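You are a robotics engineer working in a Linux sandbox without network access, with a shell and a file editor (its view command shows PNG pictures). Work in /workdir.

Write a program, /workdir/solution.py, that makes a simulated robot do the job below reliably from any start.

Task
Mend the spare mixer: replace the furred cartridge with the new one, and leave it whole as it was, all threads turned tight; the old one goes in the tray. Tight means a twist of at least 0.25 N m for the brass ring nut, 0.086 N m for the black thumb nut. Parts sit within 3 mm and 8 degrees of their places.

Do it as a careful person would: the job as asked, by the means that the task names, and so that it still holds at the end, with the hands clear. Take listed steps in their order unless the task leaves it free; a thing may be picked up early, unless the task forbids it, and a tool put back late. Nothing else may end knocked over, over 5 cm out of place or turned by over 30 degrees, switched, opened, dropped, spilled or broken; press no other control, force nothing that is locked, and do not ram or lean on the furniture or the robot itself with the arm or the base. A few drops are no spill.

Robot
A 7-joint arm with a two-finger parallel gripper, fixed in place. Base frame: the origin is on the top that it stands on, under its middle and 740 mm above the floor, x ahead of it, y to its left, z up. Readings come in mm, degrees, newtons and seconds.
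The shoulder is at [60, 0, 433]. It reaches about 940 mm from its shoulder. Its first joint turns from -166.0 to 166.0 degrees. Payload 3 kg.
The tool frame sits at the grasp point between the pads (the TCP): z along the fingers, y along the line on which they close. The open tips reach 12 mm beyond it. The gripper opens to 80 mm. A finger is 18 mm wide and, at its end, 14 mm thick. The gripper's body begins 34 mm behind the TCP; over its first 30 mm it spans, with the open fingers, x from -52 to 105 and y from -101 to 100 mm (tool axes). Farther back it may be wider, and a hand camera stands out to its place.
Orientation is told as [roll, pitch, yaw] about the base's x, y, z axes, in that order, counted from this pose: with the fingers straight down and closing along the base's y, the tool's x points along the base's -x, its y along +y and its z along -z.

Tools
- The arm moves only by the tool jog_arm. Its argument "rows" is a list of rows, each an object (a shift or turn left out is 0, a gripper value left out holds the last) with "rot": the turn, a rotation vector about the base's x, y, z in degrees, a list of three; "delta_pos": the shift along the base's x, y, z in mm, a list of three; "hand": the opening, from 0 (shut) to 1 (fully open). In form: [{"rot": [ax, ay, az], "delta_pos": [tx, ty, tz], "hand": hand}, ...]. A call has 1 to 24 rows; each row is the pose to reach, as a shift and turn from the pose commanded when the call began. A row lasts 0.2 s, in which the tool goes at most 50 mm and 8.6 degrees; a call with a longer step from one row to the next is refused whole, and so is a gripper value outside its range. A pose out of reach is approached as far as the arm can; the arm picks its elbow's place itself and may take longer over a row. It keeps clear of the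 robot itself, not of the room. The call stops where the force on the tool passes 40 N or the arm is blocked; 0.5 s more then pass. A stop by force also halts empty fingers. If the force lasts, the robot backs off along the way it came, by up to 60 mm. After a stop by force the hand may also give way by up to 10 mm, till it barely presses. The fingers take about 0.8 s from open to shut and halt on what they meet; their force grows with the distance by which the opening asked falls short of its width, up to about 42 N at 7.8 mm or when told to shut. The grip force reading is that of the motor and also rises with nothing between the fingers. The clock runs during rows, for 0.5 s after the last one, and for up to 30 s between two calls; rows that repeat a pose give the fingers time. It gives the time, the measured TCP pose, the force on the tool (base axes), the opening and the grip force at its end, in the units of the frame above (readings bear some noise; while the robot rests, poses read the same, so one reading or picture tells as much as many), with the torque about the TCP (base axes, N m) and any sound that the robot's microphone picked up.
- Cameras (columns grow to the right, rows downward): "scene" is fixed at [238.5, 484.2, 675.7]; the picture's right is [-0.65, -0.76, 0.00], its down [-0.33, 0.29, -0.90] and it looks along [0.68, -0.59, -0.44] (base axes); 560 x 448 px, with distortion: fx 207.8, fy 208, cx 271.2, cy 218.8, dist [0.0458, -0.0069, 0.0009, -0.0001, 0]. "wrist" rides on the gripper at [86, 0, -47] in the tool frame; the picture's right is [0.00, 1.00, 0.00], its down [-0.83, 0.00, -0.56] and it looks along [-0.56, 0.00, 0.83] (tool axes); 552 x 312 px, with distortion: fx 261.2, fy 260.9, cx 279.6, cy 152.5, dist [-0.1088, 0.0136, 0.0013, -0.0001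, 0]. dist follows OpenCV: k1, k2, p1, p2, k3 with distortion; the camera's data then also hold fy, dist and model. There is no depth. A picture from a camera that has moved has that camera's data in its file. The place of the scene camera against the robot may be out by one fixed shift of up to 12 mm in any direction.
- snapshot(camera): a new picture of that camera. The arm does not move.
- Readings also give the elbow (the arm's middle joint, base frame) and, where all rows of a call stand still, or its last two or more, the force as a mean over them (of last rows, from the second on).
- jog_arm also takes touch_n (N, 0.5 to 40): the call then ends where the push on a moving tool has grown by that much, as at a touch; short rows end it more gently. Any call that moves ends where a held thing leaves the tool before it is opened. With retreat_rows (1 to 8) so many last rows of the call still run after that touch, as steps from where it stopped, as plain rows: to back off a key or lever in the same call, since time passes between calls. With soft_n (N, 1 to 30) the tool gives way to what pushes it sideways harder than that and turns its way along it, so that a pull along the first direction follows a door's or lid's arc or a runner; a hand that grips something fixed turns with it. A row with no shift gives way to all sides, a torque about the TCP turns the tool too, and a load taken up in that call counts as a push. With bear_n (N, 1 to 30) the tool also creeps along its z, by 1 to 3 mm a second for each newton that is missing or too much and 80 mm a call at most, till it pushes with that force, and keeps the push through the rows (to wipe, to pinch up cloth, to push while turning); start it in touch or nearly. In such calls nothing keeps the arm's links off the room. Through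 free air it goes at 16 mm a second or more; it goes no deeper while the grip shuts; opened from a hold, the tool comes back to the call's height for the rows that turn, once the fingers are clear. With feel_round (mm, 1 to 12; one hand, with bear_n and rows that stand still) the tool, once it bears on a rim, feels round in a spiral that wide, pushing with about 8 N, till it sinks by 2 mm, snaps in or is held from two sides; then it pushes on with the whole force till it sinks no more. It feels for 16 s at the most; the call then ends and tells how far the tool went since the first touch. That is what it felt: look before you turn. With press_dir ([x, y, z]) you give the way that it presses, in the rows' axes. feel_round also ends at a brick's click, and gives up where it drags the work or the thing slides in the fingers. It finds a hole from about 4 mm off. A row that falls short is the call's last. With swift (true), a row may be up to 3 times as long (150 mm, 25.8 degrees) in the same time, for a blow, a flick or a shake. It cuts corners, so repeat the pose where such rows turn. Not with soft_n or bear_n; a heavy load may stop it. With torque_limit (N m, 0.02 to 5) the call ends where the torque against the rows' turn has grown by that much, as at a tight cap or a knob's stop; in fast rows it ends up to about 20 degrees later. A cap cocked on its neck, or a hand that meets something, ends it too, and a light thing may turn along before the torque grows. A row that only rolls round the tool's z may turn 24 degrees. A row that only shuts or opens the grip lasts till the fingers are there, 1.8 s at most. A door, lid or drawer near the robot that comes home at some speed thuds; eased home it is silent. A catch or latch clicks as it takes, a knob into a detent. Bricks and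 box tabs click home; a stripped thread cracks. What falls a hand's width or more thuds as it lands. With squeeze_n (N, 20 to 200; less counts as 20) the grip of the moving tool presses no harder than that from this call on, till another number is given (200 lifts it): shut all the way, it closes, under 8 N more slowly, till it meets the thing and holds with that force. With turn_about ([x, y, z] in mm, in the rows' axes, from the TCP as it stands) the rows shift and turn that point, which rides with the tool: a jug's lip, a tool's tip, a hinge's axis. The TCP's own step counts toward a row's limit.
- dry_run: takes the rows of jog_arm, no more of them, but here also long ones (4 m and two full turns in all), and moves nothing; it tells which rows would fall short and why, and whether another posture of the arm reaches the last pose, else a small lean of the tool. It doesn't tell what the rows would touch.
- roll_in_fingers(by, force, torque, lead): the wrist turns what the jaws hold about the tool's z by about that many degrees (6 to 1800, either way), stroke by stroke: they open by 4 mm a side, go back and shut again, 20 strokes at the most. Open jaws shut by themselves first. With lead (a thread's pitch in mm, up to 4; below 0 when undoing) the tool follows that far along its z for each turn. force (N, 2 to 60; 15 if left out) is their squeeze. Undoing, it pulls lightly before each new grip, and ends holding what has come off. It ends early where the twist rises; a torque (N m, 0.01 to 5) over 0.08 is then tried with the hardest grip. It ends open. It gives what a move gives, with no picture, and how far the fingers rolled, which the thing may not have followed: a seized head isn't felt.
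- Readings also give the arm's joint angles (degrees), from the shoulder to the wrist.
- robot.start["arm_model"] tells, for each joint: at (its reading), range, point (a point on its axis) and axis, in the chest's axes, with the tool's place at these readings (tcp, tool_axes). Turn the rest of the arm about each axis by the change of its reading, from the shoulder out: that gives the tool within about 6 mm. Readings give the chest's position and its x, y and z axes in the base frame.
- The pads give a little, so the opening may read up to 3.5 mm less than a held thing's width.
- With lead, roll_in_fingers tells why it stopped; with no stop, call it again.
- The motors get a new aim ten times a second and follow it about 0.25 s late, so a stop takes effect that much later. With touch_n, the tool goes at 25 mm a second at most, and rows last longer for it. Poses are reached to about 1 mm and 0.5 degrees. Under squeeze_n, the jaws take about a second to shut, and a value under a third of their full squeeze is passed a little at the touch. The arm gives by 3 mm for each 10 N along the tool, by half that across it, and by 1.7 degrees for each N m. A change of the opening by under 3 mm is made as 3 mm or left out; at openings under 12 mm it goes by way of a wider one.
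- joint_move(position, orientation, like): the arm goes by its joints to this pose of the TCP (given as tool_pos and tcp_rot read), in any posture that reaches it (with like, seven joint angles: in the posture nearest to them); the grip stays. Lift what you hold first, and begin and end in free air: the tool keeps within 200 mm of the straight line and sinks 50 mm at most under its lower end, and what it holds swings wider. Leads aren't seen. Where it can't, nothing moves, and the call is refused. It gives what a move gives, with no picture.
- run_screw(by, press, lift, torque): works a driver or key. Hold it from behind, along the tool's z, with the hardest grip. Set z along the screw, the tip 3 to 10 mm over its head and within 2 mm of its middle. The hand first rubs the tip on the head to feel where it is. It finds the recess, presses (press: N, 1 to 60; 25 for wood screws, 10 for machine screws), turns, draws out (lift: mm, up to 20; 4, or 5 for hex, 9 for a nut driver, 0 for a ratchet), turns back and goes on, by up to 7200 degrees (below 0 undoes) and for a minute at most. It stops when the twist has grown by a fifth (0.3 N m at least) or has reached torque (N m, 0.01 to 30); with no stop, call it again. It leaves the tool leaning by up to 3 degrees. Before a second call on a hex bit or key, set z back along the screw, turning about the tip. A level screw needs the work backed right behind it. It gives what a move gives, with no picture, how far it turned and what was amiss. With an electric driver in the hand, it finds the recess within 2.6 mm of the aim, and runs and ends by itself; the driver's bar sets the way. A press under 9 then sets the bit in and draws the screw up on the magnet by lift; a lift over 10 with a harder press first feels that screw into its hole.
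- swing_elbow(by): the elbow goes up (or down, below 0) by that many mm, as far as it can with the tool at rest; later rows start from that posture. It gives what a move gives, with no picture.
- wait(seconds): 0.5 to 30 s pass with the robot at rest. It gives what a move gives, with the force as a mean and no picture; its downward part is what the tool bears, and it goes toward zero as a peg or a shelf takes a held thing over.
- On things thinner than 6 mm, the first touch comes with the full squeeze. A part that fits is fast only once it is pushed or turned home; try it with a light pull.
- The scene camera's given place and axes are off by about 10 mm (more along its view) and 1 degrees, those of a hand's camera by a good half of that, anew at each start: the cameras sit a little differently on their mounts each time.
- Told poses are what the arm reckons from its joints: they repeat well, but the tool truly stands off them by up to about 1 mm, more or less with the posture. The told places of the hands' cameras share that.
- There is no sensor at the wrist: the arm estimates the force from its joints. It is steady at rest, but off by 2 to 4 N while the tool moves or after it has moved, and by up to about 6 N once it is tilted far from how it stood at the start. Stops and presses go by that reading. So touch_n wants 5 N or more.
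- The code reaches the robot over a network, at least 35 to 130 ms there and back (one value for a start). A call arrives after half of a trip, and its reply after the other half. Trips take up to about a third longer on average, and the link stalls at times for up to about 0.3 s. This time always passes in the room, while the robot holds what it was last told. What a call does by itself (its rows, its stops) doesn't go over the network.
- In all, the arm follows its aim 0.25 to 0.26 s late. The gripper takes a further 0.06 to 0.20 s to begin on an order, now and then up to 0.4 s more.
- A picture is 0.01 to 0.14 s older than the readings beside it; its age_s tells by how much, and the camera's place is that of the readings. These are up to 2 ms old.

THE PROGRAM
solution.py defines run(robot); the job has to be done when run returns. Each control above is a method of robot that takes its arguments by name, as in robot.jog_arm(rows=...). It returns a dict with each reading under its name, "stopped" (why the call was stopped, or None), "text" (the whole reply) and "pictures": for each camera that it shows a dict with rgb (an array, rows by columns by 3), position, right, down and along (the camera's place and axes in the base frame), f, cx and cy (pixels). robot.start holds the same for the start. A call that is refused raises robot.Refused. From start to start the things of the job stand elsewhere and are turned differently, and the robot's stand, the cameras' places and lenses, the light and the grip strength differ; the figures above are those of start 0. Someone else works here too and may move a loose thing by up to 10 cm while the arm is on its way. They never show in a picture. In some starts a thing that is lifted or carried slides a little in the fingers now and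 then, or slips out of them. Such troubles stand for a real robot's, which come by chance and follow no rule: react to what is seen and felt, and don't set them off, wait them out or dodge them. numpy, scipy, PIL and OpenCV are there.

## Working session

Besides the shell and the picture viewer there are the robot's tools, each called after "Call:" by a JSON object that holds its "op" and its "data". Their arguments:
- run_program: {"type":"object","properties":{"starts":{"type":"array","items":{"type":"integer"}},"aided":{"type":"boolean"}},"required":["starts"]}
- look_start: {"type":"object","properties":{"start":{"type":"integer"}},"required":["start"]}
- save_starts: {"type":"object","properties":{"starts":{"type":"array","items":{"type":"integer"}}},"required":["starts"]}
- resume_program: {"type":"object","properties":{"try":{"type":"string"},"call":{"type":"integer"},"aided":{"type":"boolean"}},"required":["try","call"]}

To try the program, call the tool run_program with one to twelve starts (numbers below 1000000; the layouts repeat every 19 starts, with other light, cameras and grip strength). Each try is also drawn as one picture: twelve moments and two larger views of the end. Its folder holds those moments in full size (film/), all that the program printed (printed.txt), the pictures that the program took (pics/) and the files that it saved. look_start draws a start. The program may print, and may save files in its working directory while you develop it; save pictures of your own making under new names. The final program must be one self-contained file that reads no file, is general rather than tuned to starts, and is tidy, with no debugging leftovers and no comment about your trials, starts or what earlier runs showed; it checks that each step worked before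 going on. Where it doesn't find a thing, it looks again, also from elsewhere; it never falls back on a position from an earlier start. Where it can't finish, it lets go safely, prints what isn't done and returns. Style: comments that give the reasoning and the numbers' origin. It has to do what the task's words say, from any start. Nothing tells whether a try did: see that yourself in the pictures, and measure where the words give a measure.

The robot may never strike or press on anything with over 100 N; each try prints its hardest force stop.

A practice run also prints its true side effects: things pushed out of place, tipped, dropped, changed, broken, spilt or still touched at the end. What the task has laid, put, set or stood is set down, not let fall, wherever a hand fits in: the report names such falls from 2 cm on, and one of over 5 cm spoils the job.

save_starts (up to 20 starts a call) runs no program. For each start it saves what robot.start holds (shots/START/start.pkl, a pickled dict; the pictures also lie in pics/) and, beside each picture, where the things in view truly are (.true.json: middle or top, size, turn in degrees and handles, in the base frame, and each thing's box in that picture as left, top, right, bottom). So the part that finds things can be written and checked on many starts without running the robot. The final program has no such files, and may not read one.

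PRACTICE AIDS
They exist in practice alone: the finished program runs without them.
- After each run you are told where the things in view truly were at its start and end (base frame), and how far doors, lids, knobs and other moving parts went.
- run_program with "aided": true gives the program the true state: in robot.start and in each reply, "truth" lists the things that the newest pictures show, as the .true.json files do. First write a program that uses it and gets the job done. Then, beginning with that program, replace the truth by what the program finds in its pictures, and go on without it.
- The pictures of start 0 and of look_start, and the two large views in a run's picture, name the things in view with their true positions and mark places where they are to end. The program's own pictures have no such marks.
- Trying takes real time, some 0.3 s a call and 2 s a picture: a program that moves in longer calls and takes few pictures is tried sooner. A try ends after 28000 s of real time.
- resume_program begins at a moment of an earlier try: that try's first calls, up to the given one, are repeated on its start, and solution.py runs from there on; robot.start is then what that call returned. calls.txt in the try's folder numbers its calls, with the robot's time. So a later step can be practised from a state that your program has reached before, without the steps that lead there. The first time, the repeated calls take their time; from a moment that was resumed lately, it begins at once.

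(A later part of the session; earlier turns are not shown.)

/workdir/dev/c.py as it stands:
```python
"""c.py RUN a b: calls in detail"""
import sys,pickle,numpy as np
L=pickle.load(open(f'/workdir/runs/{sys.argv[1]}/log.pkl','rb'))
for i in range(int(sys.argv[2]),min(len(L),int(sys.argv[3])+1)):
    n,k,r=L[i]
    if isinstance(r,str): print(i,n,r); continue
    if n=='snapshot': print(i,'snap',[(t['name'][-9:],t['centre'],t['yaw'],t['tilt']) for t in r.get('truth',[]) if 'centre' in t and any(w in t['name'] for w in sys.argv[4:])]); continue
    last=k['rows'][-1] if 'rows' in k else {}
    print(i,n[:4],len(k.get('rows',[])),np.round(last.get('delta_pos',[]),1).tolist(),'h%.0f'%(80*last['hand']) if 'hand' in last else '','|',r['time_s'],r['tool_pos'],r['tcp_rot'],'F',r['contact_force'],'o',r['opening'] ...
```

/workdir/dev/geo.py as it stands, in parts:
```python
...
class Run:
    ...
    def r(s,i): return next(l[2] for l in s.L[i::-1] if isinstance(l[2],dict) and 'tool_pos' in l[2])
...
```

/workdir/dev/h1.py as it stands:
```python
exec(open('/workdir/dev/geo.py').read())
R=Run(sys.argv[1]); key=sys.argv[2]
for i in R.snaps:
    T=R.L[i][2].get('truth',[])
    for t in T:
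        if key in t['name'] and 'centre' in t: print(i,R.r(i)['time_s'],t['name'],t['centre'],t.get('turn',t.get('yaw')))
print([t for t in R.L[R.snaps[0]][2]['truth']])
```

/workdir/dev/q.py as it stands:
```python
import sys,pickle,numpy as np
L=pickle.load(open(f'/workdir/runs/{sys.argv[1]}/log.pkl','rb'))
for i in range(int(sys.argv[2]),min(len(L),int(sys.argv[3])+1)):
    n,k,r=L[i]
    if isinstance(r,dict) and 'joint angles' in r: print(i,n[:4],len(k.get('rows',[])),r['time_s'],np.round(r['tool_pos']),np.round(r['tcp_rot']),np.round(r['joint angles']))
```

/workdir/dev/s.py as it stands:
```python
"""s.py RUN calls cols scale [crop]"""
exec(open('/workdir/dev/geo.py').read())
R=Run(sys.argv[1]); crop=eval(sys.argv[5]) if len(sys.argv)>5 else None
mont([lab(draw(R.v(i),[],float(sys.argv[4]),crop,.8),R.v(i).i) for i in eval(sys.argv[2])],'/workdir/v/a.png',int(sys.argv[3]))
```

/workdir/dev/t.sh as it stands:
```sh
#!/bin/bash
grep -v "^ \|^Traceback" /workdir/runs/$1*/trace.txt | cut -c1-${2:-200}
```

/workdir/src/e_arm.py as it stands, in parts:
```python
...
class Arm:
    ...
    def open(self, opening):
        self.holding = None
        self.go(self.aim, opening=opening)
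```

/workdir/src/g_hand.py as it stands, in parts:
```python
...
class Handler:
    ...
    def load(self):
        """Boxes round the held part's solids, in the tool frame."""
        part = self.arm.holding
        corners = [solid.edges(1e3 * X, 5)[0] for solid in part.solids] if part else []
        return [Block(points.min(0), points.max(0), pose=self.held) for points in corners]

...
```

Call:
{"op": "run_program", "data": {"starts": [92,94,96,99,102,103,104,105,106,107,108,109], "aided": true}}

```text
start 92: the program ran to its end; ended at 295 s after 135 calls; force stops 0; side effects: none; picture: runs/023_start92/film.png
truly, at the start (base frame, mm): new cartridge middle [233.0, 566.0, 50.0], turned 84.0 degrees; chrome tap lever middle [240.0, 403.0, 161.0], turned 90.0 degrees; chrome collar middle [240.0, 370.0, 127.0], turned 90.0 degrees; black thumb nut middle [240.0, 370.0, 174.0], turned 90.0 degrees; tray top [240.0, 645.0, 14.0], turned 90.0 degrees; tap leaflet middle [-95.0, 455.0, 133.0], turned 72.0 degrees; spare mixer middle [240.0, 401.0, 67.0], turned 90.0 degrees
truly, at the end (base frame, mm): new cartridge middle [233.0, 566.0, 50.0], turned 84.0 degrees; chrome tap lever middle [240.0, 404.0, 160.0], turned 90.0 degrees; chrome collar middle [240.0, 370.0, 127.0], turned 90.0 degrees; black thumb nut middle [239.0, 318.0, 42.0], turned 148.0 degrees; furred cartridge middle [240.0, 372.0, 135.0], turned 90.0 degrees; tray top [240.0, 645.0, 14.0], turned 90.0 degrees; spare mixer middle [240.0, 402.0, 67.0], turned 90.0 degrees; tap parts board middle [240.0, 400.0, 5.0], turned 90.0 degrees; tray middle [240.0, 645.0, 24.0], turned 90.0 degrees; tap leaflet middle [-95.0, 455.0, 133.0], turned 72.0 degrees
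Setback: the thumb nut has slipped out of the fingers.
Stopped, since the hand can't get at the thumb nut. Not done: thumb nut taken off, lever taken off, collar taken off, ring nut taken off, furred cartridge put in the tray, new cartridge fitted, ring nut fitted, collar fitted, lever fitted, thumb nut fitted
135 295s END cpu 66.17

start 94: the program ran to its end; ended at 1042 s after 537 calls; force stops 0; side effects: none; picture: runs/023_start94/film.png
truly, at the start (base frame, mm): new cartridge middle [413.0, 645.0, 40.0], turned 180.0 degrees; chrome tap lever middle [290.0, 503.0, 161.0], turned 90.0 degrees; chrome collar middle [290.0, 470.0, 127.0], turned 90.0 degrees; black thumb nut middle [290.0, 470.0, 174.0], turned 90.0 degrees; tray top [290.0, 745.0, 14.0], turned 90.0 degrees
truly, at the end (base frame, mm): new cartridge middle [290.0, 472.0, 135.0], turned 90.0 degrees; chrome tap lever middle [68.0, 541.0, 10.0], turned 123.0 degrees; brass ring nut middle [290.0, 470.0, 125.0], turned -166.0 degrees; chrome collar middle [303.0, 242.0, 24.0], turned 46.0 degrees; black thumb nut middle [362.0, 299.0, 17.0], turned -132.0 degrees; spare mixer middle [290.0, 501.0, 67.0], turned 90.0 degrees; tap parts board middle [290.0, 500.0, 5.0], turned 90.0 degrees
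Setback: the thumb nut has slipped out of the fingers.
Setback: the thumb nut isn't where it was.
Setback: the lever has slipped out of the fingers.
Setback: the furred cartridge has slipped out of the fingers.
Setback: the collar has slipped out of the fingers.
Stopped, since the collar won't stand upright. Not done: collar fitted, lever fitted, thumb nut fitted
537 1042s END cpu 137.87

start 96: the program ran to its end; ended at 962 s after 374 calls; force stops 1, the hardest at 98 N; side effects: mixer lever on the floor; picture: runs/023_start96/film.png
truly, at the start (base frame, mm): new cartridge middle [441.0, 551.0, 17.0], turned 97.0 degrees; chrome tap lever middle [290.0, 453.0, 161.0], turned 90.0 degrees; chrome collar middle [290.0, 420.0, 127.0], turned 90.0 degrees; black thumb nut middle [290.0, 420.0, 174.0], turned 90.0 degrees; tray top [290.0, 695.0, 14.0], turned 90.0 degrees; spare mixer middle [290.0, 451.0, 67.0], turned 90.0 degrees; tap parts board middle [290.0, 450.0, 5.0], turned 90.0 degrees; tap leaflet middle [9.0, 550.0, 133.0], turned 89.0 degrees; tray middle [290.0, 695.0, 24.0], turned 90.0 degrees
truly, at the end (base frame, mm): new cartridge middle [350.0, 259.0, 50.0], turned -110.0 degrees; brass ring nut middle [289.0, 286.0, 18.0], turned -78.0 degrees; chrome collar middle [334.0, 576.0, 24.0], turned 120.0 degrees; black thumb nut middle [230.0, 590.0, 17.0], turned 71.0 degrees; furred cartridge middle [290.0, 428.0, 154.0], turned 102.0 degrees; tray top [290.0, 695.0, 14.0], turned 90.0 degrees; spare mixer middle [290.0, 451.0, 67.0], turned 90.0 degrees; tap parts board middle [290.0, 450.0, 5.0], turned 90.0 degrees
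Setback: the new cartridge has slipped out of the fingers.
Setback: the lever has slipped out of the fingers.
Setback: the ring nut has slipped out of the fingers.
Setback: the furred cartridge has slipped out of the fingers.
Stopped, since the furred cartridge is nowhere to be seen. Not done: furred cartridge put in the tray, new cartridge fitted, ring nut fitted, collar fitted, lever fitted, thumb nut fitted
374 962s END cpu 367.57

start 99: the program ran to its end; ended at 367 s after 184 calls; force stops 0; side effects: none; picture: runs/023_start99/film.png
truly, at the start (base frame, mm): new cartridge middle [397.0, 558.0, 19.0], turned -89.0 degrees; chrome tap lever middle [240.0, 403.0, 161.0], turned 90.0 degrees; chrome collar middle [240.0, 370.0, 127.0], turned 90.0 degrees
truly, at the end (base frame, mm): brass ring nut middle [240.0, 370.0, 125.0], turned 90.0 degrees; furred cartridge middle [240.0, 371.0, 135.0], turned 90.0 degrees; tray top [240.0, 645.0, 14.0], turned 90.0 degrees; spare mixer middle [240.0, 401.0, 67.0], turned 90.0 degrees; tap parts board middle [240.0, 400.0, 5.0], turned 90.0 degrees; tray middle [240.0, 645.0, 24.0], turned 90.0 degrees
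Setback: the thumb nut has slipped out of the fingers.
Setback: the collar has slipped out of the fingers.
Stopped, since the collar is nowhere to be seen. Not done: collar taken off, ring nut taken off, furred cartridge put in the tray, new cartridge fitted, ring nut fitted, collar fitted, lever fitted, thumb nut fitted
184 367s END cpu 75.57

start 102: the program ran to its end; ended at 979 s after 536 calls; force stops 0; side effects: none; picture: runs/023_start102/film.png
truly, at the start (base frame, mm): new cartridge middle [252.0, 637.0, 50.0], turned 29.0 degrees; chrome tap lever middle [190.0, 503.0, 161.0], turned 90.0 degrees; chrome collar middle [190.0, 470.0, 127.0], turned 90.0 degrees; black thumb nut middle [190.0, 470.0, 174.0], turned 90.0 degrees; tray top [190.0, 745.0, 14.0], turned 90.0 degrees
truly, at the end (base frame, mm): chrome tap lever middle [190.0, 504.0, 161.0], turned 90.0 degrees; chrome collar middle [190.0, 470.0, 127.0], turned 90.0 degrees; black thumb nut middle [190.0, 470.0, 174.0], turned 161.0 degrees; furred cartridge middle [189.0, 745.0, 54.0], turned 90.0 degrees; tray top [190.0, 745.0, 14.0], turned 90.0 degrees; spare mixer middle [190.0, 501.0, 67.0], turned 90.0 degrees; tap parts board middle [190.0, 500.0, 5.0], turned 90.0 degrees; tray middle [190.0, 745.0, 24.0], turned 90.0 degrees
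Setback: the thumb nut has slipped out of the fingers.
Setback: the ring nut has slipped out of the fingers.
Setback: the ring nut sits askew in the fingers.
Setback: the lever has slipped out of the fingers.
Setback: the thumb nut isn't where it was.
The mixer is mended.
536 979s END cpu 109.84

start 103: the program ran to its end; ended at 739 s after 445 calls; force stops 0; side effects: none; picture: runs/023_start103/film.png
truly, at the start (base frame, mm): new cartridge middle [471.0, 541.0, 40.0], turned 86.0 degrees; chrome tap lever middle [340.0, 453.0, 161.0], turned 90.0 degrees; chrome collar middle [340.0, 420.0, 127.0], turned 90.0 degrees; black thumb nut middle [340.0, 420.0, 174.0], turned 90.0 degrees; tray top [340.0, 695.0, 14.0], turned 90.0 degrees; tap leaflet middle [1.0, 563.0, 133.0], turned 82.0 degrees; spare mixer middle [340.0, 451.0, 67.0], turned 90.0 degrees; tap parts board middle [340.0, 450.0, 5.0], turned 90.0 degrees
truly, at the end (base frame, mm): chrome tap lever middle [340.0, 454.0, 161.0], turned 90.0 degrees; chrome collar middle [340.0, 420.0, 127.0], turned 91.0 degrees; black thumb nut middle [340.0, 420.0, 174.0], turned -134.0 degrees; furred cartridge middle [338.0, 695.0, 54.0], turned 90.0 degrees; tray top [340.0, 695.0, 14.0], turned 90.0 degrees; spare mixer middle [340.0, 451.0, 67.0], turned 90.0 degrees; tap parts board middle [340.0, 450.0, 5.0], turned 90.0 degrees; tray middle [340.0, 695.0, 24.0], turned 90.0 degrees; tap leaflet middle [1.0, 563.0, 133.0], turned 82.0 degrees
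Setback: the new cartridge has slipped out of the fingers.
Setback: the thumb nut has slipped out of the fingers.
The mixer is mended.
445 739s END cpu 49.94

start 104: the program ran to its end; ended at 1075 s after 594 calls; force stops 0; side effects: none; picture: runs/023_start104/film.png
truly, at the start (base frame, mm): new cartridge middle [137.0, 584.0, 50.0], turned -155.0 degrees; chrome tap lever middle [140.0, 453.0, 161.0], turned 90.0 degrees; chrome collar middle [140.0, 420.0, 127.0], turned 90.0 degrees; black thumb nut middle [140.0, 420.0, 174.0], turned 90.0 degrees; tray top [140.0, 695.0, 14.0], turned 90.0 degrees; spare mixer middle [140.0, 451.0, 67.0], turned 90.0 degrees
truly, at the end (base frame, mm): new cartridge middle [140.0, 421.0, 135.0], turned 90.0 degrees; chrome tap lever middle [-56.0, 454.0, 15.0], turned 119.0 degrees; brass ring nut middle [117.0, 602.0, 18.0], turned -127.0 degrees; chrome collar middle [200.0, 591.0, 24.0], turned 0.0 degrees; black thumb nut middle [28.0, 404.0, 7.0], turned 50.0 degrees; furred cartridge middle [138.0, 698.0, 54.0], turned 90.0 degrees; tray middle [140.0, 695.0, 24.0], turned 90.0 degrees; spare mixer middle [140.0, 451.0, 67.0], turned 90.0 degrees; tap parts board middle [140.0, 450.0, 5.0], turned 90.0 degrees; tap leaflet middle [-243.0, 429.0, 133.0], turned 75.0 degrees
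Setback: the thumb nut has slipped out of the fingers.
Setback: the lever has slipped out of the fingers.
Setback: the ring nut has slipped out of the fingers.
Setback: the new cartridge has slipped out of the fingers.
Setback: the ring nut doesn't go on.
Stopped, since the ring nut won't stand upright. Not done: ring nut fitted, collar fitted, lever fitted, thumb nut fitted
594 1075s END cpu 178.18

start 105: the program ran to its end; ended at 826 s after 485 calls; force stops 0; side effects: none; picture: runs/023_start105/film.png
truly, at the start (base frame, mm): new cartridge middle [722.0, 277.0, 40.0], turned 62.0 degrees; chrome tap lever middle [490.0, 222.0, 161.0], turned 45.0 degrees; chrome collar middle [467.0, 198.0, 127.0], turned 45.0 degrees; black thumb nut middle [467.0, 198.0, 174.0], turned 45.0 degrees; tray top [661.0, 393.0, 14.0], turned 45.0 degrees
truly, at the end (base frame, mm): chrome tap lever middle [492.0, 222.0, 161.0], turned 45.0 degrees; chrome collar middle [467.0, 198.0, 127.0], turned 45.0 degrees; black thumb nut middle [467.0, 198.0, 174.0], turned -136.0 degrees; furred cartridge middle [661.0, 395.0, 54.0], turned 45.0 degrees; tray top [661.0, 393.0, 14.0], turned 45.0 degrees; spare mixer middle [489.0, 220.0, 67.0], turned 45.0 degrees; tap parts board middle [488.0, 219.0, 5.0], turned 45.0 degrees; tap leaflet middle [258.0, 314.0, 133.0], turned 54.0 degrees; tray middle [661.0, 393.0, 24.0], turned 45.0 degrees
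Setback: the thumb nut has slipped out of the fingers.
Setback: the lever has slipped out of the fingers.
Setback: the ring nut has slipped out of the fingers.
The mixer is mended.
485 826s END cpu 70.56

start 106: the program ran to its end; ended at 734 s after 429 calls; force stops 0; side effects: none; picture: runs/023_start106/film.png
truly, at the start (base frame, mm): new cartridge middle [510.0, 317.0, 50.0], turned 62.0 degrees; chrome tap lever middle [349.0, 292.0, 161.0], turned 45.0 degrees; chrome collar middle [325.0, 269.0, 127.0], turned 45.0 degrees; black thumb nut middle [325.0, 269.0, 174.0], turned 45.0 degrees; tray top [520.0, 463.0, 14.0], turned 45.0 degrees; tap leaflet middle [60.0, 449.0, 133.0], turned 44.0 degrees
truly, at the end (base frame, mm): chrome tap lever middle [349.0, 293.0, 161.0], turned 45.0 degrees; chrome collar middle [325.0, 269.0, 127.0], turned 88.0 degrees; black thumb nut middle [325.0, 269.0, 174.0], turned 154.0 degrees; furred cartridge middle [520.0, 466.0, 54.0], turned 45.0 degrees; tray top [520.0, 463.0, 14.0], turned 45.0 degrees; spare mixer middle [347.0, 291.0, 67.0], turned 45.0 degrees; tap parts board middle [346.0, 290.0, 5.0], turned 45.0 degrees; tap leaflet middle [60.0, 449.0, 133.0], turned 44.0 degrees; tray middle [520.0, 463.0, 24.0], turned 45.0 degrees
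Setback: the collar has slipped out of the fingers.
The mixer is mended.
429 734s END cpu 55.26

start 107: the program ran to its end; ended at 562 s after 318 calls; force stops 0; side effects: none; picture: runs/023_start107/film.png
truly, at the start (base frame, mm): new cartridge middle [439.0, 595.0, 16.0], turned 86.0 degrees; chrome tap lever middle [290.0, 453.0, 161.0], turned 90.0 degrees; chrome collar middle [290.0, 420.0, 127.0], turned 90.0 degrees; black thumb nut middle [290.0, 420.0, 174.0], turned 90.0 degrees; tray top [310.0, 694.0, 14.0], turned -23.0 degrees; tap leaflet middle [-105.0, 557.0, 133.0], turned 89.0 degrees
truly, at the end (base frame, mm): new cartridge middle [289.0, 422.0, 135.0], turned 90.0 degrees; chrome tap lever middle [351.0, 293.0, 25.0], turned 90.0 degrees; brass ring nut middle [181.0, 454.0, 29.0], turned -20.0 degrees; chrome collar middle [155.0, 435.0, 14.0], turned 151.0 degrees; black thumb nut middle [314.0, 313.0, 17.0], turned 78.0 degrees; furred cartridge middle [310.0, 695.0, 54.0], turned 90.0 degrees; tray top [310.0, 694.0, 14.0], turned -23.0 degrees; spare mixer middle [290.0, 452.0, 67.0], turned 90.0 degrees; tap leaflet middle [-105.0, 557.0, 133.0], turned 89.0 degrees; tap parts board middle [290.0, 450.0, 5.0], turned 90.0 degrees; tray middle [310.0, 694.0, 24.0], turned -23.0 degrees
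Setback: the thumb nut has slipped out of the fingers.
Setback: the collar has slipped out of the fingers.
Setback: the new cartridge isn't where it was.
Setback: the ring nut has slipped out of the fingers.
Stopped, since the hand can't get at the ring nut. Not done: ring nut fitted, collar fitted, lever fitted, thumb nut fitted
318 562s END cpu 96.79

start 108: the program ran to its end; ended at 772 s after 439 calls; force stops 0; side effects: none; picture: runs/023_start108/film.png
truly, at the start (base frame, mm): new cartridge middle [571.0, 394.0, 40.0], turned -156.0 degrees; chrome tap lever middle [349.0, 363.0, 161.0], turned 45.0 degrees; chrome collar middle [325.0, 339.0, 127.0], turned 45.0 degrees; black thumb nut middle [325.0, 339.0, 174.0], turned 45.0 degrees; tray top [520.0, 534.0, 14.0], turned 45.0 degrees; spare mixer middle [347.0, 362.0, 67.0], turned 45.0 degrees; tap leaflet middle [192.0, 702.0, 133.0], turned 62.0 degrees; tap parts board middle [346.0, 361.0, 5.0], turned 45.0 degrees
truly, at the end (base frame, mm): chrome tap lever middle [349.0, 364.0, 161.0], turned 44.0 degrees; chrome collar middle [325.0, 340.0, 127.0], turned 45.0 degrees; black thumb nut middle [325.0, 340.0, 174.0], turned -91.0 degrees; furred cartridge middle [521.0, 534.0, 54.0], turned 45.0 degrees; tray top [520.0, 534.0, 14.0], turned 45.0 degrees; spare mixer middle [347.0, 362.0, 67.0], turned 45.0 degrees; tap parts board middle [346.0, 361.0, 5.0], turned 45.0 degrees; tray middle [520.0, 534.0, 24.0], turned 45.0 degrees
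Setback: the lever has slipped out of the fingers.
Setback: the thumb nut isn't where it was.
The mixer is mended.
439 772s END cpu 60.73

start 109: the program ran to its end; ended at 1105 s after 551 calls; force stops 0; side effects: none; picture: runs/023_start109/film.png
truly, at the start (base frame, mm): new cartridge middle [681.0, 216.0, 50.0], turned 105.0 degrees; chrome tap lever middle [526.0, 186.0, 161.0], turned 45.0 degrees; chrome collar middle [502.0, 163.0, 127.0], turned 45.0 degrees; black thumb nut middle [502.0, 163.0, 174.0], turned 45.0 degrees; tray top [696.0, 357.0, 14.0], turned 45.0 degrees
truly, at the end (base frame, mm): chrome tap lever middle [526.0, 187.0, 161.0], turned 45.0 degrees; chrome collar middle [502.0, 163.0, 127.0], turned 147.0 degrees; black thumb nut middle [502.0, 163.0, 174.0], turned -45.0 degrees; furred cartridge middle [698.0, 356.0, 54.0], turned 45.0 degrees; tray top [697.0, 357.0, 14.0], turned 45.0 degrees; spare mixer middle [524.0, 185.0, 67.0], turned 45.0 degrees; tap parts board middle [523.0, 184.0, 5.0], turned 45.0 degrees; tray middle [697.0, 357.0, 24.0], turned 45.0 degrees; tap leaflet middle [238.0, 439.0, 133.0], turned 59.0 degrees
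Setback: the thumb nut has slipped out of the fingers.
Setback: the lever has slipped out of the fingers.
Setback: the collar has slipped out of the fingers.
Setback: the new cartridge has slipped out of the fingers.
Setback: the lever has slipped out of the fingers.
The mixer is mended.
551 1105s END cpu 263.58
```

```bash
cd /workdir; dev/t.sh 023_start96 200 | grep -v " felt \| press \|confirm \| ground \| pull " | awk '/INJECT furred/{p=1} p' | cut -c1-190 | head -14;  dev/t.sh 023_start96 260 | grep -B2 -A1 "98 N"; python dev/h1.py 023_start96 lever | awk '{k=$6 $7 $8; if(k!=p) print; p=k}' | cut -c1-90 | tail -8
```

```text
325 871s INJECT furred cartridge
326 872s SETBACK the furred cartridge has slipped out of the fingers
337 884s seated furred cartridge 0.40 (1 1) [-3.21 -6.30 30.1] 25.38 6.18
340 893s sight furred cartridge ((0.52 [378.4 570.5 26.9] 90.59) (0.49 [404.5 579.6 29.7] 109.59) (0.45 [435.0 557.4 16.0] 65.19))
340 893s examine furred cartridge [0.51] [378.8 571.2 26.5] 90.77 -34.49
343 900s sight furred cartridge ()
343 900s examine furred cartridge [0.40 0.00] [424.9 571.9 18.0] 87.14 -80.66
347 908s sight furred cartridge ()
347 908s examine furred cartridge [0.28 0.00 0.00] [426.9 626.6 34.0] 113.65 -101.71
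351 924s sight furred cartridge ()
351 924s examine furred cartridge [0.27 0.00 0.00 0.02] [432.6 620.6 31.5] 108.58 -120.59
354 935s sight furred cartridge ()
357 938s sight furred cartridge ()
360 942s sight furred cartridge ((0.15 [250.6 357.5 39.0] 110.53) (0.08 [240.8 342.7 9.6] 0.29))
363 946s sight furred cartridge ()
366 950s sight furred cartridge ((0.56 [326.6 444.3 51.7] 90.22) (0.56 [327.5 454.0 63.9] 110.74) (0.54 [317.0 476.5 49.9] 65.69))
368 956s !! jog_arm ft_torque: [-0.14, 0.22, -0.09] | stopped in row 4: the force on the tool passed its limit at 98 N (the readings are from after the stop); the commanded pose is now the measured one
373 961s sight furred cartridge ()
4 7.4 chrome tap lever [290.0, 453.0, 161.0] 90.0
115 231.0 chrome tap lever [290.0, 454.0, 160.0] 90.0
137 264.1 chrome tap lever [340.0, 273.0, -725.0] -82.0
[{'name': 'new cartridge', 'centre': [441.0, 551.0, 17.0], 'size': [38.0, 35.0, 80.0], 'ya
```

```bash
cd /workdir && python dev/q.py 023_start96 364 373; python - <<'E'
import pickle,numpy as np
L=pickle.load(open('/workdir/runs/023_start96/log.pkl','rb'))
print([np.round(r['delta_pos']).tolist() for r in L[368][1]['rows']], L[368][2]['contact_force'])
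E
dev/t.sh 023_start96 200 | grep -v " felt \| press \|confirm mixer\| ground \| pull " | awk '/INJECT lever/{p=1} p' | cut -c1-150 | grep -v sight | head -20; python dev/c.py 023_start96 122 127 | cut -c1-170; python dev/s.py 023_start96 "[333,337,366,373]" 2 1.3
```

```text
364 jog_ 1 947.6 [155. 648. 320.] [ -0.  34. 124.] [ 76.  46.  19.  67. -31.  99. -27.]
365 jog_ 9 950.0 [169. 367. 320.] [ -0.  34. 114.] [ 60.  -2.  22. 137. -17.  75. -23.]
367 jog_ 10 954.6 [338. 460. 320.] [  0.   0. 105.] [ 47.   7.  12. 128.  -2.  46. -44.]
368 jog_ 4 956.0 [338. 461. 204.] [  0.   0. 105.] [ 50.  20.   8. 130.  -6.  30. -42.]
369 jog_ 4 957.4 [338. 461. 351.] [ -0.   0. 105.] [ 48.   4.  11. 126.  -1.  50. -45.]
370 join 0 958.4 [308. 410. 350.] [ -0.   0. 104.] [ 57.  -5.   2. 138.   0.  47. -45.]
371 jog_ 1 959.2 [308. 411. 350.] [ -0.   0. 104.] [ 57.  -5.   2. 138.   0.  48. -45.]
372 jog_ 6 961.0 [278. 463. 450.] [ -0.  34. 106.] [ 63.  10.  10. 101. -20.  97. -30.]
[[0.0, 0.0, -40.0], [0.0, 0.0, -79.0], [0.0, 0.0, -119.0], [0.0, 0.0, -158.0]] [1.0, 0.4, 0.3]
130 255s INJECT lever
131 258s !! jog_arm ft_torque: [-0.12, 0.23, -0.02] | heard: thud | INJECTED: left the tool
131 258s SETBACK the lever has slipped out of the fingers
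132 259s !! jog_arm ft_torque: [-0.13, 0.3, -0.01] | heard: thud, thud
137 264s examine lever [0.61] [470.7 312.4 5.70] 27.13 86.94
140 275s examine lever [0.50 0.00] [466.1 315.6 25.1] 171.42 89.31
145 291s examine lever [0.32 0.00 0.08] [453.3 312.0 17.7] 91.86 100.25
147 305s examine lever [0.36 0.00 0.07 0.00] [452.4 310.4 18.5] 92.74 99.66
155 342s examine lever [0.47] [418.2 472.7 17.6] 29.07 89.74
159 357s examine lever [0.00 0.33] [509.0 555.9 29.2] 90.09 89.61
161 366s examine lever [0.00 0.34 0.11] [507.1 564.0 22.7] 87.02 -90.21
167 393s examine lever [0.79] [477.2 327.0 23.2] 84.03 -89.95
169 399s examine lever [0.84 0.00] [478.1 325.8 14.9] 84.03 -90.46
174 413s examine lever [0.83 0.00 0.03] [477.9 325.3 16.9] 84.00 -90.21
176 426s examine lever [0.13 0.00 0.02 0.13] [488.6 326.2 6.35] 4.12 88.88
183 453s examine lever [0.63] [501.1 569.4 21.5] 92.01 -89.56
186 461s examine lever [0.80 0.00] [479.7 570.6 15.9] 87.85 -89.28
191 476s examine lever [0.59 0.00 0.34] [487.6 545.9 19.1] 176.43 90.29
194 489s examine lever [0.32 0.00 0.42 0.46] [485.3 544.7 13.8] 169.81 90.48
206 546s examine lever [0.50] [430.2 395.8 12.5] 31.12 -91.41
122 snap []
123 jog_ 1 [0.0, 0.0, -30.0]  | 244.5 [289.9, 420.4, 184.5] [0.3, 0.2, 90.1] F [1.1, -0.3, -0.5] o 55.1 0.0  
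124 jog_ 2 [0.2, -0.2, 0.5]  | 245.5 [289.5, 420.2, 184.7] [-0.2, 0.1, 90.1] F [0.8, -0.4, 0.0] o 55.1 0.0  
125 jog_ 2 [0.6, 0.0, 0.3]  | 246.4 [290.7, 420.6, 186.1] [-0.2, 0.1, 90.1] F [0.5, -0.4, -0.5] o 55.1 0.1  
126 jog_ 2 [-0.6, -0.4, -1.1]  | 247.4 [289.9, 419.0, 184.8] [0.4, -0.3, 90.1] F [0.6, 0.2, -0.6] o 55.1 0.1  
127 jog_ 7 [0.0, 0.0, -25.0]  | 249.3 [289.9, 419.9, 159.3] [0.4, -0.3, 90.1] F [1.3, -1.6, 0.6] o 55.1 0.1  
```

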